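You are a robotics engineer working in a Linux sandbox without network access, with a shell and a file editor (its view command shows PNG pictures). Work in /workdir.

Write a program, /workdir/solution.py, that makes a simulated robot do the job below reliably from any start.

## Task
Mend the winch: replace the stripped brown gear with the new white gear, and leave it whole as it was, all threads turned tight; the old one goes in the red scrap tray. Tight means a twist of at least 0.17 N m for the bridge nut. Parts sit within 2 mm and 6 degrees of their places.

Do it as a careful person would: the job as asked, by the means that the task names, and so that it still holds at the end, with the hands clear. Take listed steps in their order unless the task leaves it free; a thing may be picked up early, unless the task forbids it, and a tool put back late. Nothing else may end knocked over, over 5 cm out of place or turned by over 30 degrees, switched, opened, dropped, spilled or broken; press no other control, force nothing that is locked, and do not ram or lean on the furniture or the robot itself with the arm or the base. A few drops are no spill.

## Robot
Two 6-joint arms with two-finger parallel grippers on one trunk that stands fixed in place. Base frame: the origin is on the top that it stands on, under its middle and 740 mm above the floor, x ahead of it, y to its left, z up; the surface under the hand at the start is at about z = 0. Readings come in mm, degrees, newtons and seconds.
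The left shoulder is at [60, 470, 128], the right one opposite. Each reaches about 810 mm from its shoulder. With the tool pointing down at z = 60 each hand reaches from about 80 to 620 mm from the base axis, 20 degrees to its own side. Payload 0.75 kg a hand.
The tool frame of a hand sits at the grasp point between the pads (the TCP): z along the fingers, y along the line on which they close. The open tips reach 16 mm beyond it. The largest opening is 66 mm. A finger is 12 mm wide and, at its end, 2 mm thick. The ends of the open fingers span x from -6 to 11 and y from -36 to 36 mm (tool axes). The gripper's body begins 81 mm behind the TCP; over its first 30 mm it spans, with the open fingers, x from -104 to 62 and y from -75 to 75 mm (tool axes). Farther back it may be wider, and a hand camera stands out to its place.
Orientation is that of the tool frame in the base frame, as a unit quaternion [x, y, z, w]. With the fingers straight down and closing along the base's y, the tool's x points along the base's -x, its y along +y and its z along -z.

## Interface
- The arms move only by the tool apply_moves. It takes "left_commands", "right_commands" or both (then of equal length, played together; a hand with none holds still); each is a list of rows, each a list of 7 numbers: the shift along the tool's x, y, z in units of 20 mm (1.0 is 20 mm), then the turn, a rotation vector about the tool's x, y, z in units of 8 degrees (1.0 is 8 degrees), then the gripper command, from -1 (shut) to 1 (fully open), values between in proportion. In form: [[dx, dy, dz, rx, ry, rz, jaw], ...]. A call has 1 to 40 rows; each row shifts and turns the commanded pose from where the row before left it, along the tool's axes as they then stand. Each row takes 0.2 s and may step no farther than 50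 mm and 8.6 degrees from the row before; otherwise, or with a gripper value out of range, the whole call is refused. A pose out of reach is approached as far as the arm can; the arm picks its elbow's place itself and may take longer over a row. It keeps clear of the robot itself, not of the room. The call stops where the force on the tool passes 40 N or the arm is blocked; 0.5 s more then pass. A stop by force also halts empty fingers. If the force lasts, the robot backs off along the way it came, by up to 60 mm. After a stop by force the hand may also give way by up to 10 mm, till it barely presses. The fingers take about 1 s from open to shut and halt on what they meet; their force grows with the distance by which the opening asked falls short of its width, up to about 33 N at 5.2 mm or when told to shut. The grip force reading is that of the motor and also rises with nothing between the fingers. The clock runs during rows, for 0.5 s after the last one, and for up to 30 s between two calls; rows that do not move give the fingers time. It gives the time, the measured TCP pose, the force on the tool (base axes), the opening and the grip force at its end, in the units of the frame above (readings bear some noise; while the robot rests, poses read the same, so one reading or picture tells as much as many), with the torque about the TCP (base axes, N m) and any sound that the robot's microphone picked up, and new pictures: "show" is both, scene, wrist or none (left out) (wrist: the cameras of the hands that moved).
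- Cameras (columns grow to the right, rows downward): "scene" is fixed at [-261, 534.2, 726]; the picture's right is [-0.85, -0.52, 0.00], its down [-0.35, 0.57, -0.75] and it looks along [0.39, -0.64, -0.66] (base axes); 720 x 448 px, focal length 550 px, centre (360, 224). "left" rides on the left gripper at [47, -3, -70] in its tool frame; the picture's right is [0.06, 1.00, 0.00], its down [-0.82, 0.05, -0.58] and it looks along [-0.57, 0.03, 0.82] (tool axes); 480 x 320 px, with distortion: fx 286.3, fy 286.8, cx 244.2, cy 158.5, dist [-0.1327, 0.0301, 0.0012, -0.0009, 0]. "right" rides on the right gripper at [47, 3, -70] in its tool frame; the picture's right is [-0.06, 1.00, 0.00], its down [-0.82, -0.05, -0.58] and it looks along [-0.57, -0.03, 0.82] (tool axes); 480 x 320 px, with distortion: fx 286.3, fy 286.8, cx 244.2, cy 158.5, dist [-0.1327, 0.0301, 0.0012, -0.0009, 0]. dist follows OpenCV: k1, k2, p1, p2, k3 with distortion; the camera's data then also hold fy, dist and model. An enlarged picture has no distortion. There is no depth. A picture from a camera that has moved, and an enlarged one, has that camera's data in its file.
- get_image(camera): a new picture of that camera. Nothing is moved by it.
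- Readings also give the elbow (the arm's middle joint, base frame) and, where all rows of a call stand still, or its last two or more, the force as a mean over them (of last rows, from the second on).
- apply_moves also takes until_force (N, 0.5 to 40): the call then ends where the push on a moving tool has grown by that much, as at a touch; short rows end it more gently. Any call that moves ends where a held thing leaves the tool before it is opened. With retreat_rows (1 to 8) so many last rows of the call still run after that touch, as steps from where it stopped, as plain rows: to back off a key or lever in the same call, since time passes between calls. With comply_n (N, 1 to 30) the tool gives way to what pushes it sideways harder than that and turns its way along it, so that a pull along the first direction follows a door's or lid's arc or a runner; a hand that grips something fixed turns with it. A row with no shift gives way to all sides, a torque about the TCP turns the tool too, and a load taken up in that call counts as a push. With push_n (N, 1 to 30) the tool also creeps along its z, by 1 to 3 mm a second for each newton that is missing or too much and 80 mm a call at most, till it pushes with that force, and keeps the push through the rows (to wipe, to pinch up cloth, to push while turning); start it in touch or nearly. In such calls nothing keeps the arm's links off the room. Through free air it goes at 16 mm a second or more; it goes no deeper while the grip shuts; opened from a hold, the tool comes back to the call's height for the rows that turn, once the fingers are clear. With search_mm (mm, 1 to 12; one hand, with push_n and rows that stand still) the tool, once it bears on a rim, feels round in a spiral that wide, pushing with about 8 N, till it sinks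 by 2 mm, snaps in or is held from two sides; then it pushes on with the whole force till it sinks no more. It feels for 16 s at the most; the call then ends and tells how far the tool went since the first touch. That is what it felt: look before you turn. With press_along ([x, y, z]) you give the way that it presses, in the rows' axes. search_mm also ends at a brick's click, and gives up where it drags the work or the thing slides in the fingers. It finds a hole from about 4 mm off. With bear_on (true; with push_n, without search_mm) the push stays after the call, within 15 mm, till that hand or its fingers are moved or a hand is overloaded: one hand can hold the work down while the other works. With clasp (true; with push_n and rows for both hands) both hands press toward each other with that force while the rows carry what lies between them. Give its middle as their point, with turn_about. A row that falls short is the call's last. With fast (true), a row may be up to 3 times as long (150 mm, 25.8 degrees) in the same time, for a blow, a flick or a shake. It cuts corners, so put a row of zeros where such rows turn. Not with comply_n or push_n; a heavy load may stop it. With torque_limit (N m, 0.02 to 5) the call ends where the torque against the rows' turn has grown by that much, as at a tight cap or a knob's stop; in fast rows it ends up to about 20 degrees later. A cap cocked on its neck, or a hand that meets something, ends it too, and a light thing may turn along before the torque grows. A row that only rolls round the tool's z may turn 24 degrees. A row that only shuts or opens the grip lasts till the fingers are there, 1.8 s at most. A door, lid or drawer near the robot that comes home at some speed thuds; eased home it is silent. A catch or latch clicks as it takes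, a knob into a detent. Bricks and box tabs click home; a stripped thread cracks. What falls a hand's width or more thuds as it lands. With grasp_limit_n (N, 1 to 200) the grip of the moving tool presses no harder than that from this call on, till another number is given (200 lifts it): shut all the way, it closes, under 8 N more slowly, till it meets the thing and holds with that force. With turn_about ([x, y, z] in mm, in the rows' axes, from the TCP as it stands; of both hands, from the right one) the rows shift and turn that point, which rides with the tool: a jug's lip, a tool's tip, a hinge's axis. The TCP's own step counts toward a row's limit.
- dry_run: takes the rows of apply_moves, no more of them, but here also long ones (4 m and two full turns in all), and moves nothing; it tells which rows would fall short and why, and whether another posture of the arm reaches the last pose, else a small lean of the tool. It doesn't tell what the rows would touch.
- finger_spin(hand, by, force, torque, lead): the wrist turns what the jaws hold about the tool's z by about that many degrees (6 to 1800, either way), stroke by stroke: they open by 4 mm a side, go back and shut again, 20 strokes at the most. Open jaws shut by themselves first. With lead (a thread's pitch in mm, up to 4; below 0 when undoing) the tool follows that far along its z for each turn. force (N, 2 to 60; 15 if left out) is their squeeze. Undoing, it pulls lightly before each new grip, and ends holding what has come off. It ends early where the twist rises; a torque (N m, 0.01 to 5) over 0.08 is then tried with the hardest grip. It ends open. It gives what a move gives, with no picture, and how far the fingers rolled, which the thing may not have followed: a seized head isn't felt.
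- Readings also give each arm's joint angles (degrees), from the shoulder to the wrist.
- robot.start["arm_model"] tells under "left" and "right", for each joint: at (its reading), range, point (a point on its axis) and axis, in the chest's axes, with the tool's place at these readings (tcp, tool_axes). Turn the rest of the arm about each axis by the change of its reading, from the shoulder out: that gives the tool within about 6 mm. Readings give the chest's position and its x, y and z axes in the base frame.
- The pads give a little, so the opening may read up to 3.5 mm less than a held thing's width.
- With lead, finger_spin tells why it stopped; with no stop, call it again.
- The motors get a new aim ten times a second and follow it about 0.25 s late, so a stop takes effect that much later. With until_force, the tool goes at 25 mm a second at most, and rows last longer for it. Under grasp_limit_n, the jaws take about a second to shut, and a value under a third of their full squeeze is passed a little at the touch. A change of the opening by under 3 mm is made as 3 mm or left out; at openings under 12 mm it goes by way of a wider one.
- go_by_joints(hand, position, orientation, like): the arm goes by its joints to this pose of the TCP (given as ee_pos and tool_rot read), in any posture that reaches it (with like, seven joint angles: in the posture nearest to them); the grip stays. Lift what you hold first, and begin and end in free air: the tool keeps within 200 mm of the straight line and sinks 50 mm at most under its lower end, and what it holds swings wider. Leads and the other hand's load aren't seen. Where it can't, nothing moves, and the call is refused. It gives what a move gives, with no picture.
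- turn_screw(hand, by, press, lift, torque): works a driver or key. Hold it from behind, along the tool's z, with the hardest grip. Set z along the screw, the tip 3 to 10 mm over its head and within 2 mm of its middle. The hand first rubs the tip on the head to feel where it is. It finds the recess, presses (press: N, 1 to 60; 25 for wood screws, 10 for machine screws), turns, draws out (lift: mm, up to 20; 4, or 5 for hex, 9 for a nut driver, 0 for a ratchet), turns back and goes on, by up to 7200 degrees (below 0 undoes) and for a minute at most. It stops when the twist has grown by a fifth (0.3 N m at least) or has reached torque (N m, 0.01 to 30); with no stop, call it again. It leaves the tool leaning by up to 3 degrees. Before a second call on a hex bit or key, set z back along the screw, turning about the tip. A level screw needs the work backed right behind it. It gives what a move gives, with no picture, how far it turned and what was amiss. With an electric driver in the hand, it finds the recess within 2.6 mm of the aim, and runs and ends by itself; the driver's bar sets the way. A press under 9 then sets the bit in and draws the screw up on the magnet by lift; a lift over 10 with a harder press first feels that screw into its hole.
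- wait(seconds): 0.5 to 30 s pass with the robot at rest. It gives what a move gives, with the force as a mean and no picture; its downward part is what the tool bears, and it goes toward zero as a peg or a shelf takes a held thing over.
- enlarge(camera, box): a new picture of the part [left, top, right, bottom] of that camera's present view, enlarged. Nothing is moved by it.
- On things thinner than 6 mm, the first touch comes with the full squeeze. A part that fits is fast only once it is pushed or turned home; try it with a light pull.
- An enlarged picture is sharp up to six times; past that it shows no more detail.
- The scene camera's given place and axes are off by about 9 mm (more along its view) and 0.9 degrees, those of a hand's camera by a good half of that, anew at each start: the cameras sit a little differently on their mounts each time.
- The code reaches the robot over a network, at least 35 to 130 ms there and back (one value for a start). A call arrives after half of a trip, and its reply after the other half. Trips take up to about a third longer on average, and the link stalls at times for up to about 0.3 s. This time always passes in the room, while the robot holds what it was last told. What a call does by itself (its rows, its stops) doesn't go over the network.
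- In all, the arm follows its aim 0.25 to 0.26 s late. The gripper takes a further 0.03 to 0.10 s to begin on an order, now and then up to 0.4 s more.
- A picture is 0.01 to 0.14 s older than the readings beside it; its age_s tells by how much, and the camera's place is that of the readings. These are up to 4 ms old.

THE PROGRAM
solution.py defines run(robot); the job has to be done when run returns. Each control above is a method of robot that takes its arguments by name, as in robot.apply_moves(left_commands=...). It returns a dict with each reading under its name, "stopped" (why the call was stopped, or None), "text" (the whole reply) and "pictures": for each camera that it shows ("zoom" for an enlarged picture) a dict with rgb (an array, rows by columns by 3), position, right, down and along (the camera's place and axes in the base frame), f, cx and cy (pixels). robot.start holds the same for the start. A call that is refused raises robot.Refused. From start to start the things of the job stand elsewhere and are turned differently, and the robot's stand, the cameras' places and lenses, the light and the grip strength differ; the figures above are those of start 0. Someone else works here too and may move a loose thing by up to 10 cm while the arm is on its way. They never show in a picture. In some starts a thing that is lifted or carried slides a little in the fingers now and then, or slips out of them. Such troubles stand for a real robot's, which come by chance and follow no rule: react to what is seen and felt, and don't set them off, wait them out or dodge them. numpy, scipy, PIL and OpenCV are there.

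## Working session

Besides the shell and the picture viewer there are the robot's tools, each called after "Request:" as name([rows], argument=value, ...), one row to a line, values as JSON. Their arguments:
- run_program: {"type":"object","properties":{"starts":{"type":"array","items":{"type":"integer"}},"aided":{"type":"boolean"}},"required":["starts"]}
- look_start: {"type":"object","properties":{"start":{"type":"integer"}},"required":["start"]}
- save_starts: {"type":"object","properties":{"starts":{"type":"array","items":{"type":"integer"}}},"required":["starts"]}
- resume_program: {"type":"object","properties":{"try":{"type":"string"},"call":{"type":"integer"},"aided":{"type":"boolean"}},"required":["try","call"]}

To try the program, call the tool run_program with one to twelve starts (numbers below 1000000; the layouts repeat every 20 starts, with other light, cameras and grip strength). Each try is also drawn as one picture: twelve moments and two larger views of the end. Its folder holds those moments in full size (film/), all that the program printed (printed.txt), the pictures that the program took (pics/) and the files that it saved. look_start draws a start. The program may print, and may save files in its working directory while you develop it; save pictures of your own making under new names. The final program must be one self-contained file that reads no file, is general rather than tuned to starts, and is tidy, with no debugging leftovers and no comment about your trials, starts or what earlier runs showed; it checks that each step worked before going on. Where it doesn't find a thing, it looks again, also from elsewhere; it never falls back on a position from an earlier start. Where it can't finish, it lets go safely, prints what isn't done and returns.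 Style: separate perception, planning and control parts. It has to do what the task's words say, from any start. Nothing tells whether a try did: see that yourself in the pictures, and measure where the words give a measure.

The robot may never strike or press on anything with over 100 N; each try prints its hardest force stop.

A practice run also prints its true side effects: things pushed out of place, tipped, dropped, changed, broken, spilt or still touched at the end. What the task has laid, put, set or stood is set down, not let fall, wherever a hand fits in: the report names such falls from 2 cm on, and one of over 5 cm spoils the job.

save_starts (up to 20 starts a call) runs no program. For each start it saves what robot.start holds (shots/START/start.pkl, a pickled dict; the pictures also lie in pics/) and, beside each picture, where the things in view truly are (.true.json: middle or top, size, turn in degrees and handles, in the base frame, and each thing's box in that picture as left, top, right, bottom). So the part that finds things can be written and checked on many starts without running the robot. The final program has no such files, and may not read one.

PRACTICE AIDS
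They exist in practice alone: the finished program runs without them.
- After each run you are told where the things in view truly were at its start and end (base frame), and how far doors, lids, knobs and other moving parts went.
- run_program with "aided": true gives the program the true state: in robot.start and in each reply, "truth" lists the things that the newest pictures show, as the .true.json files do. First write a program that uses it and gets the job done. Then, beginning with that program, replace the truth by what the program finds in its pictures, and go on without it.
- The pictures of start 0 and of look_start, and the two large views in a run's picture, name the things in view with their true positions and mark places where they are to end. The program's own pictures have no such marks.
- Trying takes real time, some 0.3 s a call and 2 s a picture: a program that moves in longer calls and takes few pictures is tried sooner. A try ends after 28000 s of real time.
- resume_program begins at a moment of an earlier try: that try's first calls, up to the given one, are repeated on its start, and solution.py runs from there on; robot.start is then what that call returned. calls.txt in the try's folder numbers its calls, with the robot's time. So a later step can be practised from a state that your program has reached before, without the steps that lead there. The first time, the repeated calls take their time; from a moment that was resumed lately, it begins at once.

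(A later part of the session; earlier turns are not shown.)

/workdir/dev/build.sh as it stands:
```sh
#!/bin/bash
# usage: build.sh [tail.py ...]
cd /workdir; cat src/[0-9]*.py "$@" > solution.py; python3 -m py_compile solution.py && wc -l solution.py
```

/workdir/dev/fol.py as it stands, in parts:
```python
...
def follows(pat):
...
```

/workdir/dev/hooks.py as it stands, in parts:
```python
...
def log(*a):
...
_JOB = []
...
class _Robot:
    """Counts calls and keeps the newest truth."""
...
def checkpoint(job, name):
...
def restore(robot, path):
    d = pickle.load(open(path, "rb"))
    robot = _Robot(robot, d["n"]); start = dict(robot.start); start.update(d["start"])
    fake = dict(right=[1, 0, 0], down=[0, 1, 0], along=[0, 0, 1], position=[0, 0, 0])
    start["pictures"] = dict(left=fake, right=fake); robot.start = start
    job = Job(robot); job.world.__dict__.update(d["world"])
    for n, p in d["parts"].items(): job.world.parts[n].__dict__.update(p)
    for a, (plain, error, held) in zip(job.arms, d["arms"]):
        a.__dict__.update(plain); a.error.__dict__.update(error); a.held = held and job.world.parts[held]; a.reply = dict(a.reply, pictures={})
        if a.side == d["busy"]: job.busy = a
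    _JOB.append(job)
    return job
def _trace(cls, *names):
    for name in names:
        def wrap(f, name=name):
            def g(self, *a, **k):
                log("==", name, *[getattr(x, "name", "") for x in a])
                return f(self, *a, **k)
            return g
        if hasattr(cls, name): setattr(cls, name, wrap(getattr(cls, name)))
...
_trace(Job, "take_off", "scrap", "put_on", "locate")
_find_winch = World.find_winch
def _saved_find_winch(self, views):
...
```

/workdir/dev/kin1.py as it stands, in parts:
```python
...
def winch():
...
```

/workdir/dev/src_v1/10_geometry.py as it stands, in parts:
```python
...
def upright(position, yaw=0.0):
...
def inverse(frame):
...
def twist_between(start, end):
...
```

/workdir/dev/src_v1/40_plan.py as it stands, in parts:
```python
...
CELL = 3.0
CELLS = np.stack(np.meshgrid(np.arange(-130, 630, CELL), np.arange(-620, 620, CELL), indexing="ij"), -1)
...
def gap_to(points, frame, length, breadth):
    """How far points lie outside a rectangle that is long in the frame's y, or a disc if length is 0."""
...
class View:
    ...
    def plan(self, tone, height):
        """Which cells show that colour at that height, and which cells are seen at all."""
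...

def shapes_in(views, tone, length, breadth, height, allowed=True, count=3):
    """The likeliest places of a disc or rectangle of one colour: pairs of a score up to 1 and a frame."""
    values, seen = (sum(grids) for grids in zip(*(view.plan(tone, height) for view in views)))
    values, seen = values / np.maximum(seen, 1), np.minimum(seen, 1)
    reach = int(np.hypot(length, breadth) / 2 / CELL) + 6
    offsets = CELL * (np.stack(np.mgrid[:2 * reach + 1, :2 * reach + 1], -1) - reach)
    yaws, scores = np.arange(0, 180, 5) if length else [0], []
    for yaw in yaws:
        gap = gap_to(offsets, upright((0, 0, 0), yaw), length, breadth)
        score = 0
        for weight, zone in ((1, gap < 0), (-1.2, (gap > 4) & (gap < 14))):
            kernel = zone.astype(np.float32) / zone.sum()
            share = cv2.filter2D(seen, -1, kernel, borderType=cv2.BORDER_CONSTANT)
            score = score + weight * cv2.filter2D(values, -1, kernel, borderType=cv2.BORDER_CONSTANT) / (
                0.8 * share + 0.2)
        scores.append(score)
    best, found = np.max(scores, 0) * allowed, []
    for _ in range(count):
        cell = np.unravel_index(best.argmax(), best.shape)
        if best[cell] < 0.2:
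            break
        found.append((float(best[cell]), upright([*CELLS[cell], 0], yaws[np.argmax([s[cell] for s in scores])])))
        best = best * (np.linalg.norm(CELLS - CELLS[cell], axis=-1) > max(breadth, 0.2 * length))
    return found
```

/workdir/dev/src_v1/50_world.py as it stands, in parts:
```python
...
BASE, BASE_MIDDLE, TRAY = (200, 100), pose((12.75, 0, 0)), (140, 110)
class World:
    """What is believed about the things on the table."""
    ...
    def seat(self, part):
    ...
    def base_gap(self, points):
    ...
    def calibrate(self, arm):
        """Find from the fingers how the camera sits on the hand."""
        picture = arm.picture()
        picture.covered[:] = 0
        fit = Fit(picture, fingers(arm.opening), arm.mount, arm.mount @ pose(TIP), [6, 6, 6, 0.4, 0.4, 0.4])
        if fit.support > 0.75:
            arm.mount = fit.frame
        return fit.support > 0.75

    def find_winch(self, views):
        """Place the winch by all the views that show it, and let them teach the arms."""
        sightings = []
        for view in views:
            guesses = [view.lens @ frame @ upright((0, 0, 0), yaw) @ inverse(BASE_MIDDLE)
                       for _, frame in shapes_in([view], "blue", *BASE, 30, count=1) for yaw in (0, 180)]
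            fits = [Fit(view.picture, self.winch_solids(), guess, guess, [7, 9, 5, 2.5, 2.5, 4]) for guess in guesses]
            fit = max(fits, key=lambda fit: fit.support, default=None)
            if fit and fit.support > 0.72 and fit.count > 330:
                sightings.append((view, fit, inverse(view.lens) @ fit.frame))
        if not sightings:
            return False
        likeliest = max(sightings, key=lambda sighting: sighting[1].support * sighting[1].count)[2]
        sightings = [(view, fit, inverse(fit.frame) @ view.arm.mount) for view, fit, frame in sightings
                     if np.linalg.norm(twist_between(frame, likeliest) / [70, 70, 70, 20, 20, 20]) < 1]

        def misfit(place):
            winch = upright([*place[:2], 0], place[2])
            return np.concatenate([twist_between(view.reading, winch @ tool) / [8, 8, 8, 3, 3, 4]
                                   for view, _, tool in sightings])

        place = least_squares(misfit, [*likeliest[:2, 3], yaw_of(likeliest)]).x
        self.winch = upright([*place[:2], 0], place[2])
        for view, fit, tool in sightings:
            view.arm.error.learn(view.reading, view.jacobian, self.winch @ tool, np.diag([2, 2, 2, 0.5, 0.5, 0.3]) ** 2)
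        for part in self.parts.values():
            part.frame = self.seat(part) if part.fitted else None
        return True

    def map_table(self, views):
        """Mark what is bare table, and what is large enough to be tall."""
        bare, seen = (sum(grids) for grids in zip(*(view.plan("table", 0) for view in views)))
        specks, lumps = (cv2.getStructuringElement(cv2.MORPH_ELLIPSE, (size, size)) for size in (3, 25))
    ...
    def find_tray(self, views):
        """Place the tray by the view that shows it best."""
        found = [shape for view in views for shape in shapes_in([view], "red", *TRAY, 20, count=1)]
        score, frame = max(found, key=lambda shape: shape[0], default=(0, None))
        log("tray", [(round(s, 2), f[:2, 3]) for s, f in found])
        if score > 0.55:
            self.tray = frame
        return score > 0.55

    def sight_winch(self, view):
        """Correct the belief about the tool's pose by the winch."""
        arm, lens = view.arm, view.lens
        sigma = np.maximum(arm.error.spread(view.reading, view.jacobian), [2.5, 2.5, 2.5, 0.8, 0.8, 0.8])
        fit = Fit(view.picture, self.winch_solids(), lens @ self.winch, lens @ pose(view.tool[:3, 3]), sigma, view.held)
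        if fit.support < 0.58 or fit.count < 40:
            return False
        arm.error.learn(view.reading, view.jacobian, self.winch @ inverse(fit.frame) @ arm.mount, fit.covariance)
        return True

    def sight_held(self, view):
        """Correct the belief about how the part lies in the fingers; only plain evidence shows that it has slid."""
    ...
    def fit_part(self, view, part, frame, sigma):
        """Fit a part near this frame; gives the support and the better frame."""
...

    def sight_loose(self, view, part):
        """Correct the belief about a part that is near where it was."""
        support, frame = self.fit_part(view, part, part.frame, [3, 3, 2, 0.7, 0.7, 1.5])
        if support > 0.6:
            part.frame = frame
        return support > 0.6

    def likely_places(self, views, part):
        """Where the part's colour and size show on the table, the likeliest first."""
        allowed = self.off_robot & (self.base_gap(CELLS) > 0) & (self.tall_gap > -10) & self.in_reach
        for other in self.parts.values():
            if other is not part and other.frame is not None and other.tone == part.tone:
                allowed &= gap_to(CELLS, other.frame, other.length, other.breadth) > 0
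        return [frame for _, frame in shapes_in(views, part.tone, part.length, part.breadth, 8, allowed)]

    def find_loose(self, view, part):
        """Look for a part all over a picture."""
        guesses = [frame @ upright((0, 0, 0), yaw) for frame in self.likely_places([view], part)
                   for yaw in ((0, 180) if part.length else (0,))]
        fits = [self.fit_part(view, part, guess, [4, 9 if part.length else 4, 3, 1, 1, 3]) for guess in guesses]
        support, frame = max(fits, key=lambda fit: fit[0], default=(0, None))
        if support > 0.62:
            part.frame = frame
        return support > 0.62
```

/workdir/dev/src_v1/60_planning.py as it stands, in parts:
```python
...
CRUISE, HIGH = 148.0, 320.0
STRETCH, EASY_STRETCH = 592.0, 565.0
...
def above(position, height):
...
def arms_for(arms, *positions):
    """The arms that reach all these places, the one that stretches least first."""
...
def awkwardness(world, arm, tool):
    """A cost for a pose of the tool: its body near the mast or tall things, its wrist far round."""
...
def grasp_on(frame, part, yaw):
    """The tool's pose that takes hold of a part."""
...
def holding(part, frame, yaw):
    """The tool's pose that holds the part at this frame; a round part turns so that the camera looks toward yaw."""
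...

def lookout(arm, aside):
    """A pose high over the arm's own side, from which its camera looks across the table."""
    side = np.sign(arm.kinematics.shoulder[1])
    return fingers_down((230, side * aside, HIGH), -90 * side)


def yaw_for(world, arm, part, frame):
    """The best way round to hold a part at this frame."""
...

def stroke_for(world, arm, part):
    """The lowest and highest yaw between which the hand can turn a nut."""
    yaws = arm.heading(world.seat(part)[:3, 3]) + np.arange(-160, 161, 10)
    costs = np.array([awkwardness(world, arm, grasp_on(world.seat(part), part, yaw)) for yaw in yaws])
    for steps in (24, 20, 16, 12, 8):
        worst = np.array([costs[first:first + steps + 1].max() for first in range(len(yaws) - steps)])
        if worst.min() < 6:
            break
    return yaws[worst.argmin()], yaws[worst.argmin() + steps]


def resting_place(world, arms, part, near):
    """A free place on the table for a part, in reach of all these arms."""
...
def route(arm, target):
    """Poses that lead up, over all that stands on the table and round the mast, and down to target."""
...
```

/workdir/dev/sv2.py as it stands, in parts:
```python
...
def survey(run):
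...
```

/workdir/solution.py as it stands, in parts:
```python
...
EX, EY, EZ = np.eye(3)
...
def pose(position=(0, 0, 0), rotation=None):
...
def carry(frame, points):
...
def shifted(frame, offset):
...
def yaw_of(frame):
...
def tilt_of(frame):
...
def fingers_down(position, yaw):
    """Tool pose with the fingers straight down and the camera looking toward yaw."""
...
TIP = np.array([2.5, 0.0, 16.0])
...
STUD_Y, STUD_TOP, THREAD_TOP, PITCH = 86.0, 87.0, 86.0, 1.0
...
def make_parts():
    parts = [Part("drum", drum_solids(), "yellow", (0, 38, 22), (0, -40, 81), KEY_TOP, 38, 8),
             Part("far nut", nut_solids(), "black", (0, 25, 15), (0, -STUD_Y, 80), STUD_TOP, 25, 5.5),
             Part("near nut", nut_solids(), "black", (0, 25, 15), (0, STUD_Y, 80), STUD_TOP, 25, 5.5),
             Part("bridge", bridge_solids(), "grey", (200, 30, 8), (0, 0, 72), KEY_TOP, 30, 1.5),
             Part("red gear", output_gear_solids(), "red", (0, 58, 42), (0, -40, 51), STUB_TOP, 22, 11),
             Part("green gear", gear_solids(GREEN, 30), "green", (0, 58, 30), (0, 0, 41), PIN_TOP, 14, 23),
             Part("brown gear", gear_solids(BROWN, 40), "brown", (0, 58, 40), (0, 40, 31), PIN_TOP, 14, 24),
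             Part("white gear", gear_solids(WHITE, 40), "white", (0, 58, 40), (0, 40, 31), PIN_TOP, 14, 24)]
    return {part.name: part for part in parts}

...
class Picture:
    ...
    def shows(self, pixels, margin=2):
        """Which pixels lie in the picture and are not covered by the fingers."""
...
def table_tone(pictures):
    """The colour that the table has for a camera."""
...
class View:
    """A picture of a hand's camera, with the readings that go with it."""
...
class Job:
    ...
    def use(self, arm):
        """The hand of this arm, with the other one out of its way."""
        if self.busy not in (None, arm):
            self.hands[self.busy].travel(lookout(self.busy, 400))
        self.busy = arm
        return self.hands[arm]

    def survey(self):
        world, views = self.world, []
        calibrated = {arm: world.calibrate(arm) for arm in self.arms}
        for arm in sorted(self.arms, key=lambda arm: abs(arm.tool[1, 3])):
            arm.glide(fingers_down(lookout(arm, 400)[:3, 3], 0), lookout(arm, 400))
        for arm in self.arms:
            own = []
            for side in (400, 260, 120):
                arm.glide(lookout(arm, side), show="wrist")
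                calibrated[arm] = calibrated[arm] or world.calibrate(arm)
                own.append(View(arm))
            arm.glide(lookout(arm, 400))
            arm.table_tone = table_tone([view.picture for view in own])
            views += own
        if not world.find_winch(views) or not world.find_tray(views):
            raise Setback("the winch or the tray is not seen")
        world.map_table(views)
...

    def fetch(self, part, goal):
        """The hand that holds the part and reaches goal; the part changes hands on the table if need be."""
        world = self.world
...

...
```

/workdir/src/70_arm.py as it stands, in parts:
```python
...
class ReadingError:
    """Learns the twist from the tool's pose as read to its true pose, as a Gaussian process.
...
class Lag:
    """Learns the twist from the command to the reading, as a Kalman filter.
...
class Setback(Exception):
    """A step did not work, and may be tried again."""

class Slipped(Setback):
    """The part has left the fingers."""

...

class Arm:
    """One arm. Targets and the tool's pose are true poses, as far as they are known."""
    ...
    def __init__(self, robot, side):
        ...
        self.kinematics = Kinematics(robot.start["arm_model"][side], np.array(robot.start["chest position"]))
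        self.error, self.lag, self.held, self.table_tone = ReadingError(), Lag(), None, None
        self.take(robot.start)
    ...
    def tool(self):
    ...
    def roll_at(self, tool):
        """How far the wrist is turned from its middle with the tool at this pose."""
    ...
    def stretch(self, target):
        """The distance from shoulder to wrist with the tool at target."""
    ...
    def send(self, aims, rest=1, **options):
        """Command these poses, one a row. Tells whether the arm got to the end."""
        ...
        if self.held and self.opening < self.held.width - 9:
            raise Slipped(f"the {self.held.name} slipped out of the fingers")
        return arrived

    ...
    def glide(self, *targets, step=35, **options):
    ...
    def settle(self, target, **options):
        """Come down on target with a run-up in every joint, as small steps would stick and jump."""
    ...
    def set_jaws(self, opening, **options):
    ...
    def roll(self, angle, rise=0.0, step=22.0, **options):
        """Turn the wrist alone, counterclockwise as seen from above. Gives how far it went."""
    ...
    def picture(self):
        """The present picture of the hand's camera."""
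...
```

```bash
cd /workdir; grep -h "tight at" runs/021*/log.txt | tr -d '\n'; echo; python3 - <<'E'
s=open('src/50_world.py').read()
old=s[s.index("        likeliest = max(sightings"):s.index("        def misfit(place):")]
new='''        likeliest = max(sightings, key=lambda sighting: sighting[1].support * sighting[1].count)[2]
        sightings = [(view, fit, inverse(fit.frame) @ view.arm.mount) for view, fit, frame in sightings
                     if np.linalg.norm(twist_between(frame, likeliest) / [130, 130, 90, 30, 30, 30]) < 1]

'''
s=s.replace(old,new)
s=s.replace('''            part.frame = self.seat(part) if part.fitted else None
        return True
''','''            part.frame = self.seat(part) if part.fitted else None
        for view in views:
            if view not in [sighting[0] for sighting in sightings]:
                self.sight_winch(view, 0.72)
        return True
''')
s=s.replace("def sight_winch(self, view):","def sight_winch(self, view, support=0.58):").replace("if fit.support < 0.58 or fit.count < 40:","if fit.support < support or fit.count < 40:")
open('src/50_world.py','w').write(s)
E
cat > dev/sv3.py <<'E'
import sys;sys.path.insert(0,'/workdir/dev')
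from sv2 import *
import sv2
for run in sorted(glob.glob('/workdir/runs/0[12][17]_*')):
    if not os.path.exists(run+'/views.pkl'):continue
    w,A,V,T=survey(run);t0=time.time();ok=w.find_winch(V),w.find_tray(V);w.map_table(V);p=w.parts['white gear']
    t=T['white gear'];print(run[-11:],ok,[len(a.error.readings) for a in A.values()],w.winch[:2,3]-T['green gear'][:2],round(time.time()-t0))
    al=w.off_robot & (w.base_gap(CELLS) > 0) & (w.tall_gap > -10) & w.in_reach;G=[];B=[]
    for v in V:
        for s,f in shapes_in([v],'white',0,58,8,al,count=3):
            sup,fr=w.fit_part(v,p,f,[4,4,3,1,1,3]);d=np.linalg.norm(fr[:2,3]-t[:2])
            (G if d<45 else B).append((round(s,2),round(sup,2),int(d)))
    print('   true',G,'\n   false',sorted(B,key=lambda b:-b[0]-b[1])[:3])
E
python3 dev/sv3.py
```

```text
   tight at 79.98416666666668   tight at 79.95194444444446   tight at 79.92416666666665   tight at 79.95944444444444   tight at 80.00055555555555   tight at 79.91361111111111   tight at 79.98027777777776   tight at 79.92638888888887
017_start19 (True, True) [3, 3] [3.4  3.05] 9
   true [(0.79, 0.89, 2), (0.79, 0.88, 6), (0.73, 0.87, 6), (0.81, 0.86, 4), (0.8, 0.88, 4)] 
   false [(0.56, 0.71, 120), (0.47, 0.67, 427), (0.35, 0.72, 120)]
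017_start20 (True, True) [3, 3] [ 1.55 -5.4 ] 9
   true [(0.7, 0.82, 12), (0.76, 0.89, 7), (0.66, 0.94, 8), (0.82, 0.81, 5), (0.86, 0.86, 5)] 
   false [(0.52, 0.74, 335), (0.35, 0.76, 240), (0.54, 0.56, 218)]
017_start21 (True, True) [3, 3] [5.78 1.76] 9
   true [(0.38, 0.67, 9), (0.41, 0.77, 7), (0.74, 0.93, 9), (0.98, 0.72, 9)] 
   false [(0.53, 0.6, 283), (0.36, 0.73, 257), (0.46, 0.56, 361)]
017_start25 (True, True) [3, 3] [ 0.8  -0.39] 9
   true [(0.82, 0.91, 14), (0.79, 0.87, 2), (0.72, 0.98, 5), (0.64, 0.97, 5), (0.85, 0.67, 2)] 
   false [(0.76, 0.62, 634), (0.47, 0.88, 72), (0.64, 0.68, 718)]
021_start19 (True, True) [3, 3] [3.49 3.03] 9
   true [(0.82, 0.9, 4), (0.81, 0.83, 6), (0.73, 0.86, 5), (0.82, 0.82, 4), (0.81, 0.81, 3)] 
   false [(0.57, 0.69, 120), (0.49, 0.63, 426), (0.52, 0.56, 405)]
021_start20 (True, True) [3, 3] [ 2.28 -7.17] 9
   true [(0.63, 0.75, 14), (0.74, 0.96, 7), (0.64, 0.89, 7), (0.81, 0.84, 9), (0.86, 0.85, 8)] 
   false [(0.55, 0.62, 219), (0.53, 0.62, 219), (0.49, 0.56, 449)]
021_start22 (True, True) [3, 3] [ 5.6  -0.92] 9
   true [(0.74, 0.88, 8), (0.69, 0.84, 4), (0.72, 0.87, 5), (0.71, 0.9, 7), (0.75, 0.89, 2)] 
   false [(0.5, 0.62, 386), (0.51, 0.61, 162), (0.58, 0.49, 151)]
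021_start23 (True, True) [3, 3] [ 0.98 -1.47] 9
   true [(0.33, 0.89, 12), (0.46, 0.85, 6), (0.72, 0.84, 6), (0.69, 0.75, 1), (0.77, 1.0, 1)] 
   false [(0.56, 0.66, 147), (0.51, 0.71, 394), (0.37, 0.77, 207)]
021_start24 (True, True) [3, 3] [5.52 0.7 ] 9
   true [(0.62, 0.85, 6), (0.67, 0.86, 6), (0.63, 0.9, 4)] 
   false [(0.58, 0.7, 795), (0.48, 0.66, 189), (0.42, 0.66, 191)]
021_start25 (True, True) [3, 3] [ 0.82 -0.13] 9
   true [(0.82, 0.85, 13), (0.76, 0.85, 4), (0.73, 0.97, 5), (0.58, 0.9, 4), (0.87, 0.73, 2)] 
   false [(0.77, 0.6, 634), (0.65, 0.71, 719), (0.42, 0.88, 73)]
021_start27 (True, True) [3, 3] [ 3.27 -0.19] 9
   true [(0.61, 0.91, 7), (0.69, 0.93, 5), (0.64, 0.97, 4), (0.5, 0.83, 4), (0.72, 0.69, 5)] 
   false [(0.56, 0.76, 719), (0.59, 0.63, 123), (0.51, 0.67, 116)]
021_start28 (True, True) [3, 3] [-0.27 -2.33] 9
   true [(0.76, 0.87, 11), (0.73, 0.83, 4), (0.82, 0.87, 7), (0.71, 0.88, 4), (0.74, 0.78, 3), (0.7, 0.92, 4)] 
   false [(0.47, 0.84, 394), (0.45, 0.83, 486), (0.52, 0.69, 259)]
```

```bash
cd /workdir; python3 - <<'E'
s=open('src/40_plan.py').read()
old=s[s.index("def shapes_in("):]
new='''def shapes_in(view, tone, length, breadth, height, allowed=True, count=3):
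    """The likeliest places of a disc or rectangle of one colour: pairs of a score up to 1 and a frame."""
    values, seen = view.plan(tone, height)
    around = -1.2 * values - 0.3 * (seen - values - view.plan("table", height)[0])
    reach = int(np.hypot(length, breadth) / 2 / CELL) + 6
    offsets = CELL * (np.stack(np.mgrid[:2 * reach + 1, :2 * reach + 1], -1) - reach)
    yaws, scores = np.arange(0, 180, 5) if length else [0], []
    for yaw in yaws:
        gap, score = gap_to(offsets, upright((0, 0, 0), yaw), length, breadth), 0
        for grid, zone in ((values, gap < 0), (around, (gap > 4) & (gap < 14))):
            total, share = (cv2.filter2D(g, -1, np.float32(zone / zone.sum()), borderType=cv2.BORDER_CONSTANT)
                            for g in (grid, seen))
            score = score + total / (0.8 * share + 0.2)
        scores.append(score)
    best, found = np.max(scores, 0) * allowed, []
    for _ in range(count):
        cell = np.unravel_index(best.argmax(), best.shape)
        if best[cell] < 0.15:
            break
        found.append((float(best[cell]), upright([*CELLS[cell], 0], yaws[np.argmax([s[cell] for s in scores])])))
        best = best * (np.linalg.norm(CELLS - CELLS[cell], axis=-1) > max(breadth, 0.2 * length))
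    return found
'''
s=s.replace(old,new);open('src/40_plan.py','w').write(s)
s=open('src/50_world.py').read()
s=s.replace('shapes_in([view], ','shapes_in(view, ')
s=s.replace('''        log("tray", [(round(s, 2), f[:2, 3]) for s, f in found])
''','')
old=s[s.index("    def likely_places("):s.index("    def find_loose(")]
new='''    def likely_places(self, views, part):
        """Where the part's colour and size show on the table: pairs of a score and a frame, the best first."""
        allowed = self.off_robot & (self.base_gap(CELLS) > 0) & (self.tall_gap > -10) & self.in_reach
        for other in self.parts.values():
            if other is not part and other.frame is not None and other.tone == part.tone:
                allowed &= gap_to(CELLS, other.frame, other.length, other.breadth) > 0
        found = [shape for view in views for shape in shapes_in(view, part.tone, part.length, part.breadth, 8, allowed)]
        found.sort(key=lambda shape: -shape[0])
        places = []
        while found:
            frame = found[0][1]
            alike = [np.linalg.norm(other[:2, 3] - frame[:2, 3]) < 25 for _, other in found]
            scores = [score for (score, _), same in zip(found, alike) if same][:3]
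            places.append((sum(scores) / min(3, len(views)), frame))
            found = [shape for shape, same in zip(found, alike) if not same]
        return sorted(places, key=lambda place: -place[0])

'''
s=s.replace(old,new)
s=s.replace("for frame in self.likely_places([view], part)\n","for score, frame in self.likely_places([view], part)\n")
open('src/50_world.py','w').write(s)
E
cat > dev/sv3.py <<'E'
import sys;sys.path.insert(0,'/workdir/dev')
from sv2 import *
import sv2
for run in sorted(glob.glob('/workdir/runs/0[12][17]_*')):
    if not os.path.exists(run+'/views.pkl'):continue
    w,A,V,T=survey(run);t0=time.time();ok=w.find_winch(V),w.find_tray(V);w.map_table(V);p=w.parts['white gear']
    t=T['white gear'];print(run[-11:],ok,[len(a.error.readings) for a in A.values()],w.winch[:2,3]-T['green gear'][:2],'tray',w.tray[:2,3]-T['red scrap tray'][:2],sorted([round(s,2) for v in V for s,f in shapes_in(v,'red',*TRAY,20,count=1)])[::-1],
    [(round(s,2),int(np.linalg.norm(f[:2,3]-t[:2]))) for s,f in w.likely_places(V,p)[:3]])
E
python3 dev/sv3.py
```

```text
017_start19 (True, True) [3, 3] [3.38 3.1 ] tray [3. 0.] [0.97, 0.77, 0.71, 0.67, 0.57] [(0.8, 6), (0.25, 123), (0.22, 323)]
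017_start20 (True, True) [3, 3] [ 2.04 -7.51] tray [ 5. -3.] [0.93, 0.9, 0.78, 0.7, 0.62] [(0.78, 15), (0.38, 441), (0.32, 221)]
017_start21 (True, True) [3, 3] [5.63 4.62] tray [-1.  0.] [0.98, 0.83, 0.66, 0.62, 0.61, 0.56] [(0.66, 8), (0.38, 358), (0.27, 380)]
017_start25 (True, True) [3, 3] [ 0.8  -0.39] tray [ 2. -2.] [0.85, 0.74, 0.7, 0.61, 0.58] [(0.79, 2), (0.34, 117), (0.25, 634)]
021_start19 (True, True) [3, 3] [3.39 3.04] tray [3. 0.] [0.96, 0.77, 0.71, 0.67, 0.56] [(0.82, 7), (0.23, 325), (0.2, 352)]
021_start20 (True, True) [3, 3] [ 1.51 -8.35] tray [ 5. -3.] [0.92, 0.89, 0.78, 0.7, 0.62] [(0.78, 15), (0.39, 441), (0.32, 220)]
021_start22 (True, True) [3, 3] [ 4.97 -0.37] tray [ 4. -7.] [0.92, 0.85, 0.73, 0.66, 0.54] [(0.74, 2), (0.32, 156), (0.15, 358)]
021_start23 (True, True) [3, 3] [ 0.91 -1.41] tray [ 6. -8.] [0.97, 0.87, 0.73, 0.69, 0.64] [(0.72, 6), (0.32, 148), (0.23, 252)]
021_start24 (True, True) [3, 3] [5.53 0.68] tray [6. 1.] [0.94, 0.78, 0.76, 0.74, 0.72, 0.71] [(0.64, 5), (0.35, 367), (0.25, 193)]
021_start25 (True, True) [3, 3] [ 0.83 -0.14] tray [ 2. -2.] [0.84, 0.73, 0.7, 0.6, 0.59] [(0.79, 1), (0.34, 122), (0.26, 632)]
021_start27 (True, True) [3, 3] [ 3.28 -0.17] tray [ 3. -2.] [0.89, 0.83, 0.65, 0.65, 0.64] [(0.68, 6), (0.33, 121), (0.26, 352)]
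021_start28 (True, True) [3, 3] [-0.73 -3.84] tray [  2. -10.] [0.95, 0.92, 0.87, 0.79, 0.7, 0.53] [(0.77, 14), (0.4, 187), (0.24, 187)]
```

```bash
cd /workdir; python3 - <<'E'
s=open('src/70_arm.py').read()
old=s[s.index("class Slipped(Setback):"):s.index("class Arm:")]
s=s.replace(old,'')
s=s.replace('''            raise Slipped(f"the {self.held.name} slipped out of the fingers")
''','''            part, self.held = self.held, None
            part.frame = upright(above(carry(self.tool, part.in_hand[:3, 3]), 0), yaw_of(self.tool @ part.in_hand))
            raise Setback(f"the {part.name} slipped out of the fingers")
''')
s=s.replace("self.error, self.lag, self.held, self.table_tone = ReadingError(), Lag(), None, None","self.error, self.lag = ReadingError(), Lag()\n        self.held, self.table_tone, self.calibrated = None, None, False")
open('src/70_arm.py','w').write(s)

s=open('src/50_world.py').read()
s=s.replace('''        if fit.support > 0.75:
            arm.mount = fit.frame
        return fit.support > 0.75
''','''        if fit.support > 0.75:
            arm.mount, arm.calibrated = fit.frame, True
''')
s=s.replace('''    def sight_loose(self''','''    def sight_fitted(self, view, part):
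        """Look for a part on its pins, and see how high it sits."""
        seat = self.seat(part)
        support, frame = self.fit_part(view, part, shifted(seat, 3 * EZ), [0.6, 0.6, 4, 0.7, 0.7, 0.5])
        if support > 0.62:
            part.frame, part.fitted = shifted(seat, max(frame[2, 3] - seat[2, 3], 0) * EZ), True
        return support > 0.62

    def sight_loose(self''')
open('src/50_world.py','w').write(s)

s=open('src/60_planning.py').read()
s=s.replace('''def lookout(arm, aside):''','''def lookout(arm, aside=400, ahead=230):''').replace("fingers_down((230, side * aside, HIGH)","fingers_down((ahead, side * aside, HIGH)")
s=s.replace('''def stroke_for(''','''def vantage(world, arm, part, frame, other_side=False):
    """A pose from which the hand's camera has a good view of a part at this frame."""
    yaw = yaw_for(world, arm, part, frame) + 180 * other_side
    poses = [fingers_down(above(frame[:3, 3], CRUISE + rise), yaw) @ pose((back, 0, 0)) for back, rise in ((30, 0), (0, 0))]
    return min(poses, key=lambda tool: awkwardness(world, arm, tool) + 10 * (arm.stretch(tool) > STRETCH))


def stroke_for(''')
open('src/60_planning.py','w').write(s)
E
cat > src/80_hand.py <<'E'


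# ============================================================================
# Control: what a hand does with a part
# ============================================================================

class Hand:
    """An arm that works by what its camera shows."""

    TIGHT = 0.28

    def __init__(self, arm, world):
        self.arm, self.world = arm, world
        self.wrist_friction = []

    def travel(self, target, **options):
        if not self.arm.glide(*route(self.arm, target), **options):
            raise Setback(f"the {self.arm.side} arm did not get through")

    def back_off(self):
        """Rise from wherever a step has ended, letting go of what is gripped but not lifted."""
        arm = self.arm
        if not arm.held and arm.jaw == -1 and arm.opening > 5:
            arm.set_jaws(arm.opening + 20)
        if arm.tool[2, 3] < CRUISE - 10:
            arm.glide(shifted(arm.tool, (CRUISE - arm.tool[2, 3]) * EZ), step=6, free=False)

    def look(self, part=None):
        """Correct the beliefs by a new picture. Tells whether it showed the part, or else the winch."""
        view = View(self.arm)
        held = not self.arm.held or self.world.sight_held(view)
        winch = self.world.sight_winch(view)
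        if part is None:
            return held and winch
        if part.fitted:
            return winch
        return self.world.sight_loose(view, part) or self.world.find_loose(view, part)

    def inspect(self, part, frame):
        """Go over a place and tell whether the part is seen there, on its pins or loose."""
        arm, world = self.arm, self.world
        self.back_off()
        arm.set_jaws(arm.OPEN)
        self.travel(vantage(world, arm, part, frame), show="wrist")
        view, part.frame, part.fitted = View(arm), frame, False
        world.sight_winch(view)
        if np.linalg.norm(frame[:2, 3] - world.seat(part)[:2, 3]) < 30 and world.sight_fitted(view, part):
            return True
        return world.sight_loose(view, part) or world.find_loose(view, part)

    def line_up(self, target, tolerance, part=None):
        """Bring the tool to target(), which may change with what is seen."""
        arm = self.arm
        point, length = (arm.held.in_hand[:3, 3], arm.held.length) if arm.held else (TIP, 0)
        for attempt in range(10):
            arm.settle(target(), show="wrist")
            if not self.look(part):
                raise Setback(f"the {(part or arm.held).name} is not seen where it should be")
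            offset = carry(target(), point) - carry(arm.tool, point)
            turning = twist_between(arm.tool, target())[3:]
            miss = np.linalg.norm(offset[:2]) + np.radians(abs(turning[2])) * 0.35 * length
            if max(miss, 0.6 * np.linalg.norm(turning[:2])) < tolerance * (1 + 0.15 * attempt):
                return
        raise Setback("the hand does not come to rest on its mark")

    def come_to(self, target, tolerance):
        """Settle on target by the readings alone."""
        for attempt in range(8):
            miss = twist_between(self.arm.tool, target)[:3]
            if np.abs(miss).max() < tolerance + 0.2 * attempt:
                return miss
            self.arm.settle(target)
        raise Setback("the hand does not come to rest on its mark")

    def lower(self, target, force, step):
        """Go down toward target until something is met. A first stop may be only the joints' friction."""
        arm = self.arm
        for _ in range(3):
            height = arm.tool[2, 3]
            if arm.glide(target, step=step, until_force=force, free=False) or arm.tool[2, 3] < target[2, 3] + 4:
                return True
        return False

    def foot(self):
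        """The frame of the part that is held."""
        return self.arm.tool @ self.arm.held.in_hand

    def take_hold(self, part, yaw):
        arm = self.arm
        arm.set_jaws(part.width + 22)

        def hover():
            return shifted(grasp_on(part.frame, part, yaw), (part.height - part.tips + 8) * EZ)

        for height in ([] if part.fitted else [CRUISE]) + [max(hover()[2, 3] + 25, 68)]:
            self.travel(shifted(hover(), (height - hover()[2, 3]) * EZ), show="wrist")
            if not self.look(part):
                raise Setback(f"the {part.name} is not seen where it should be")
        self.line_up(hover, 1.2, part)
        target = shifted(grasp_on(part.frame, part, yaw), 0.7 * EZ)
        if not self.lower(target, 10, 4):
            raise Setback(f"the fingers meet something at the {part.name}")
        self.come_to(target, 1.5)
        self.grip(part)

    def grip(self, part):
        self.arm.set_jaws(0)
        if not -4.5 < self.arm.opening - part.width < 1.5:
            raise Setback(f"the fingers did not close on the {part.name}")
        part.in_hand = inverse(self.arm.tool) @ part.frame
        part.in_hand[1, 3] = 0
        part.gripped = part.in_hand

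    def lift(self, part):
        """Draw the part that is gripped straight up, off its pins."""
        arm, fitted = self.arm, part.fitted
        rise = max(part.clear - part.frame[2, 3], 0) * fitted + 12
        arm.held, part.fitted = part, False
        if not arm.glide(shifted(arm.tool, rise * EZ), step=4, free=False, show="wrist"):
            arm.held, part.fitted = None, fitted
            raise Setback(f"the {part.name} does not come up")
        self.look()

    def let_go(self):
        arm, part = self.arm, self.arm.held
        part.frame, arm.held = self.foot(), None
        self.draw_back(part)

    def draw_back(self, part):
        self.arm.set_jaws(part.width + 20)
        self.arm.glide(shifted(self.arm.tool, (part.height - part.tips + 14) * EZ), step=6, free=False, show="wrist")

    def set_down(self, place):
        arm, part = self.arm, self.arm.held
        yaw = yaw_for(self.world, arm, part, place)
        self.travel(holding(part, shifted(place, 52 * EZ), yaw), show="wrist")
        self.look()
        if self.lower(holding(part, shifted(place, 14 * EZ), yaw), 8, 5):
            arm.glide(holding(part, shifted(place, -14 * EZ), yaw), step=2, until_force=5, free=False)
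        if self.foot()[2, 3] > place[2, 3] + 8:
            self.world.bare &= gap_to(CELLS, place, part.length, part.breadth) > 10
            raise Setback(f"the {part.name} does not come to stand where it should")
        self.let_go()
        part.frame = upright(part.frame[:3, 3], yaw_of(part.frame))
        if not self.look(part):
            raise Setback(f"the {part.name} is not seen where it was set down")

    def gap(self):
        """How high the part that is held is over its seat."""
        return self.foot()[2, 3] - self.arm.held.seat[2, 3]

    def offer(self, yaw):
        """Line the part that is held up over its pins, and lower it until it meets something."""
        arm, part, seat = self.arm, self.arm.held, self.world.seat(self.arm.held)
        over = shifted(seat, (part.clear + 4 - part.seat[2, 3]) * EZ)
        self.travel(holding(part, shifted(over, 12 * EZ), yaw), show="wrist")
        self.look()
        self.line_up(lambda: holding(part, over, yaw), 0.5)
        self.press(holding(part, seat, yaw), 5)

    def press(self, seated, force):
        self.arm.glide(shifted(seated, -6 * EZ), step=2.5, until_force=force, free=False, show="wrist")
        self.look()

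    def work_home(self):
        """Turn the part to and fro under a light push until teeth, flats or holes meet."""
        arm, part = self.arm, self.arm.held
        for swing in part.swing * np.array([1, -2, 3, -4, 4, -4]):
            if self.gap() < 1.5 or (self.foot()[2, 3] > part.clear - 3 and part.name != "drum"):
                break
            arm.send([shifted(arm.aim, -4 * EZ)], rest=0)
            arm.roll(swing, -2, step=min(3, part.swing / 2), torque_limit=0.12)
            self.press(shifted(arm.tool, -self.gap() * EZ), 10)
        return self.gap() < 1.5

    def slide_on(self):
        world, part = self.world, self.arm.held
        self.offer(yaw_for(world, self.arm, part, world.seat(part)))
        if not self.work_home():
            raise Setback(f"the {part.name} does not go home")
        self.let_go()
        self.confirm(part)

    def confirm(self, part):
        """See that a part that has been let go sits in its place."""
        world, view = self.world, View(self.arm)
        part.frame, part.fitted = world.seat(part), True
        world.sight_winch(view)
        world.sight_fitted(view, part)
        part.frame = world.seat(part)

    def comes_up(self):
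        """Pull gently on what is gripped, and tell whether it follows."""
        arm = self.arm
        aim, height = arm.aim, arm.reading[2, 3]
        arm.send([shifted(aim, rise * EZ) for rise in (5, 10, 14)])
        if arm.reading[2, 3] - height > 3:
            return True
        arm.send([aim])
        return False

    def regrip(self, nut, yaw):
        """Open, turn the wrist back to yaw and take the nut anew."""
        arm, target = self.arm, grasp_on(nut.frame, nut, yaw)
        arm.set_jaws(48)
        arm.roll(arm.roll_at(target) - arm.roll_at(arm.tool))
        self.wrist_friction.append(abs(arm.moment[2]))
        miss = self.come_to(target, 2.2)
        arm.send([shifted(arm.aim, 0.3 * miss)], rest=0)
        self.grip(nut)

    def spin(self, nut, angle, **options):
        """Turn the nut that is gripped, following its thread. Gives how far it went."""
        turned = self.arm.roll(angle, angle / 360 * PITCH, **options)
        nut.frame = shifted(nut.frame, turned / 360 * PITCH * EZ)
        return turned

    def unscrew(self, nut):
        low, high = stroke_for(self.world, self.arm, nut)
        self.take_hold(nut, low)
        while nut.frame[2, 3] < STUD_TOP + 4:
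            self.spin(nut, high - low)
            if nut.frame[2, 3] > THREAD_TOP - 1 and self.comes_up():
                return self.lift(nut)
            self.regrip(nut, low)
        raise Setback(f"the {nut.name} does not come off")

    def start_nut(self):
        """Set the nut that is held on its stud and turn it until the thread holds it."""
        arm, nut = self.arm, self.arm.held
        low, high = stroke_for(self.world, arm, nut)
        self.offer(high)
        nut.frame = shifted(self.world.seat(nut), (THREAD_TOP - nut.seat[2, 3]) * EZ)
        arm.send([shifted(arm.aim, -3 * EZ)])
        self.spin(nut, low - high, step=10, torque_limit=0.12)
        if self.comes_up():
            raise Setback(f"the {nut.name} does not take its thread")
        arm.held, nut.fitted = None, True

    def run_down(self, nut):
        """Turn the nut that is gripped down its thread until it is tight."""
        arm = self.arm
        low, high = stroke_for(self.world, arm, nut)
        while nut.frame[2, 3] > nut.seat[2, 3] - 3:
            self.regrip(nut, high)
            near = nut.frame[2, 3] < nut.seat[2, 3] + 1.7
            self.spin(nut, low - high, step=8 if near else 22, torque_limit=0.1)
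            if arm.stopped:
                if arm.roll_at(arm.tool) < -120:
                    self.regrip(nut, high)
                if self.tighten(nut):
                    self.draw_back(nut)
                    return self.confirm(nut)
        raise Setback(f"the {nut.name} does not get tight")

    def tighten(self, nut):
        """Turn on in small steps. Tells whether the twist, less the wrist's friction, got high enough."""
        friction, twists = np.median(self.wrist_friction), [0.0]
        for step in range(20):
            self.spin(nut, -2, rest=3)
            twists.append(self.arm.moment[2] - friction)
            if np.mean(twists[-2:]) > self.TIGHT:
                return True
            if step > 3 and max(twists) < 0.1:
                break
        return False
E
cat > src/90_job.py <<'E'


# ============================================================================
# The job
# ============================================================================

class Job:
    TRIES, LOOKOUTS = 8, (230, 310, 160)

    def __init__(self, robot):
        self.arms = [Arm(robot, side) for side in ("left", "right")]
        self.world = World([arm.kinematics.shoulder for arm in self.arms])
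        self.hands = {arm: Hand(arm, self.world) for arm in self.arms}
        self.busy = None

    def use(self, arm):
        """The hand of this arm, with the other one out of its way."""
        if self.busy not in (None, arm):
            self.hands[self.busy].travel(lookout(self.busy))
        self.busy = arm
        return self.hands[arm]

    def hand_for(self, part, place, goal):
        """A hand that reaches place, and goal too if one does."""
        arms = arms_for(self.arms, place[:3, 3], goal[:3, 3]) or arms_for(self.arms, place[:3, 3])
        if not arms:
            raise Setback(f"the {part.name} is out of reach")
        return self.use(arms[0])

    def overview(self, ahead=230):
        """Views of the whole table from both hands."""
        world, views = self.world, []
        for arm in self.arms:
            hand, own = self.use(arm), []
            arm.jaw = 1.0
            for aside in (400, 260, 120):
                hand.travel(lookout(arm, aside, ahead), show="wrist")
                if not arm.calibrated:
                    world.calibrate(arm)
                own.append(View(arm))
                if world.winch is not None:
                    world.sight_winch(own[-1], 0.72)
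            if arm.table_tone is None:
                arm.table_tone = table_tone([view.picture for view in own])
            views += own
        return views

    def survey(self):
        """Find the winch, the tray, the free table and the new gear."""
        world, views = self.world, []
        for arm in sorted(self.arms, key=lambda arm: abs(arm.tool[1, 3])):
            world.calibrate(arm)
            arm.glide(fingers_down(lookout(arm)[:3, 3], 0), lookout(arm))
        for ahead in self.LOOKOUTS:
            views += self.overview(ahead)
            if (world.winch is not None or world.find_winch(views)) and world.find_tray(views):
                world.map_table(views)
                return self.locate(world.parts["white gear"], views)
        raise Setback("the winch or the tray is not seen")

    def locate(self, part, views=None):
        """Look for a part where it is believed to be, and then all over the table."""
        world, believed = self.world, part.frame
        for ahead in self.LOOKOUTS:
            if believed is not None and self.hand_for(part, believed, believed).inspect(part, believed):
                return
            part.frame = None
            for score, place in world.likely_places(views or self.overview(ahead), part)[:3]:
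                if score > 0.3 and arms_for(self.arms, place[:3, 3]):
                    if self.hand_for(part, place, world.seat(part)).inspect(part, place):
                        return
            part.frame, views = believed, None
        raise Setback(f"the {part.name} is not found")

    def fetch(self, part, goal):
        """The hand that holds the part and reaches goal; the part changes hands on the table if need be."""
        if self.busy.held is not part:
            hand = self.hand_for(part, part.frame, goal)
            if part.threaded and part.fitted:
                hand.unscrew(part)
            else:
                hand.take_hold(part, yaw_for(self.world, hand.arm, part, part.frame))
                hand.lift(part)
        if not arms_for([self.busy], goal[:3, 3]):
            self.hands[self.busy].set_down(resting_place(self.world, self.arms, part, goal[:3, 3]))
            return self.fetch(part, goal)
        return self.hands[self.busy]

    def park(self, part):
        self.hands[self.busy].set_down(resting_place(self.world, [self.busy], part, self.world.seat(part)[:3, 3]))

    def take_off(self, part):
        self.fetch(part, self.world.seat(part))
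        self.park(part)

    def scrap(self, part):
        world = self.world
        self.fetch(part, world.tray).set_down(shifted(world.tray, 4 * EZ))
        if not any(world.find_tray(self.overview(ahead)) for ahead in self.LOOKOUTS):
            raise Setback("the tray is not seen")
        if gap_to(part.frame[:3, 3], world.tray, *TRAY) > 0:
            raise Setback(f"the {part.name} is not in the tray")

    def put_on(self, part):
        self.fetch(part, self.world.seat(part)).slide_on()

    def screw_on(self, nut):
        seat = self.world.seat(nut)
        if nut.fitted and nut.frame[2, 3] < THREAD_TOP - 1.5:
            hand = self.hand_for(nut, seat, seat)
            hand.take_hold(nut, stroke_for(self.world, hand.arm, nut)[1])
        else:
            hand = self.fetch(nut, seat)
            hand.start_nut()
        hand.run_down(nut)

    def attempt(self, step, part):
        """Do a step; after a setback, find the part or take it anew, and do the step again."""
        for count in range(self.TRIES):
            try:
                if count:
                    self.hands[self.busy].back_off()
                    if self.busy.held is None:
                        self.locate(part)
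                    elif count % 2 == 0:
                        self.park(part)
                return step(part)
            except Setback as setback:
                print(f"Setback: {setback}")
        raise Setback(f"the step with the {part.name} does not work")

    def withdraw(self):
        """Set down what is still held, and take the hand away."""
        for _ in range(3 * (self.busy is not None)):
            try:
                self.hands[self.busy].back_off()
                if self.busy.held:
                    self.park(self.busy.held)
                return self.hands[self.busy].travel(lookout(self.busy))
            except Setback as setback:
                print(f"Setback: {setback}")


def run(robot):
    job = Job(robot)
    steps = [*((job.take_off, name) for name in ("drum", "far nut", "near nut", "bridge", "red gear", "green gear")),
             (job.scrap, "brown gear"),
             *((job.put_on, name) for name in ("white gear", "green gear", "red gear", "bridge")),
             (job.screw_on, "near nut"), (job.screw_on, "far nut"), (job.put_on, "drum")]
    try:
        job.survey()
        while steps:
            job.attempt(steps[0][0], job.world.parts[steps[0][1]])
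            steps.pop(0)
        print("The winch is mended.")
    except (Setback, robot.Refused) as reason:
        print(f"Stopped: {reason}")
        print("Not done:", ", ".join(f"{step.__name__.replace('_', ' ')} the {name}" for step, name in steps))
    job.withdraw()
E
python3 - <<'E'
h=open('/workdir/dev/hooks.py').read()
old=h[h.index("def _trace(cls"):h.index("_find_winch = World.find_winch")]
new='''def _trace(cls, *names, after=None):
    for name in names:
        def wrap(f, name=name):
            def g(self, *a, **k):
                if after is None: log("==", name, *[getattr(x, "name", "") for x in a])
                r = f(self, *a, **k)
                if after: after(self, r, *a)
                return r
            g.__name__ = name
            return g
        if hasattr(cls, name): setattr(cls, name, wrap(getattr(cls, name)))
_trace(Hand, "take_hold", "lift", "set_down", "unscrew", "offer", "slide_on", "start_nut", "run_down", "tighten", "inspect", "back_off")
_trace(Job, "take_off", "scrap", "put_on", "screw_on", "locate", "overview")
_trace(Hand, "press", after=lambda s, r, *a: log("   gap", round(s.gap(), 1), (s.foot()[:3, 3] - s.world.seat(s.arm.held)[:3, 3])[:2], round(tilt_of(s.foot()), 1)))
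_trace(Hand, "tighten", after=lambda s, r, nut: log("   tight", r, round(nut.frame[2, 3], 2), "friction", np.median(s.wrist_friction)))
_trace(Hand, "come_to", after=lambda s, r, *a: log("   miss", r))
_trace(World, "sight_fitted", after=lambda s, r, v, p: log("   fitted", p.name, r, round(p.frame[2, 3] - p.seat[2, 3], 2)))
_trace(World, "likely_places", after=lambda s, r, v, p: log("   places", p.name, len(v), [(round(a, 2), b[:2, 3]) for a, b in r[:4]]))
def _after_step(job, r, step, part):
    if _SCENE: job.arms[0].robot.get_image(camera="scene")
    checkpoint(job, step.__name__ + " " + part.name)
_trace(Job, "attempt", after=_after_step)
_trace(Job, "survey", after=lambda j, r: checkpoint(j, "survey"))
_SCENE = True
_setback = Setback.__init__
def _logged_setback(self, text):
    _setback(self, text); log("SETBACK", text)
    if _JOB:
        checkpoint(_JOB[0], f"setback{_JOB[0].arms[0].robot.n}")
Setback.__init__ = _logged_setback
_job = Job.__init__
def _logged_job(self, robot):
    _job(self, robot); _JOB[:] = [self]
Job.__init__ = _logged_job
_run = run
def run(robot):
    _run(_Robot(robot))
'''
h=h.replace(old,new).replace("    _JOB.append(job)\n    return job","    return job")
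open('/workdir/dev/hooks.py','w').write(h)
E
dev/build.sh dev/hooks.py; python3 -m pyflakes solution.py 2>/dev/null | head
```

```text
1740 solution.py
```

```bash
cd /workdir; sed -i '/            height = arm.tool\[2, 3\]\n            if arm.glide/d' src/80_hand.py; python3 - <<'E'
s=open('/workdir/src/80_hand.py').read()
s=s.replace("            height = arm.tool[2, 3]\n            if arm.glide","            if arm.glide")
open('/workdir/src/80_hand.py','w').write(s)
E
dev/build.sh dev/hooks.py
```

```text
1739 solution.py
```

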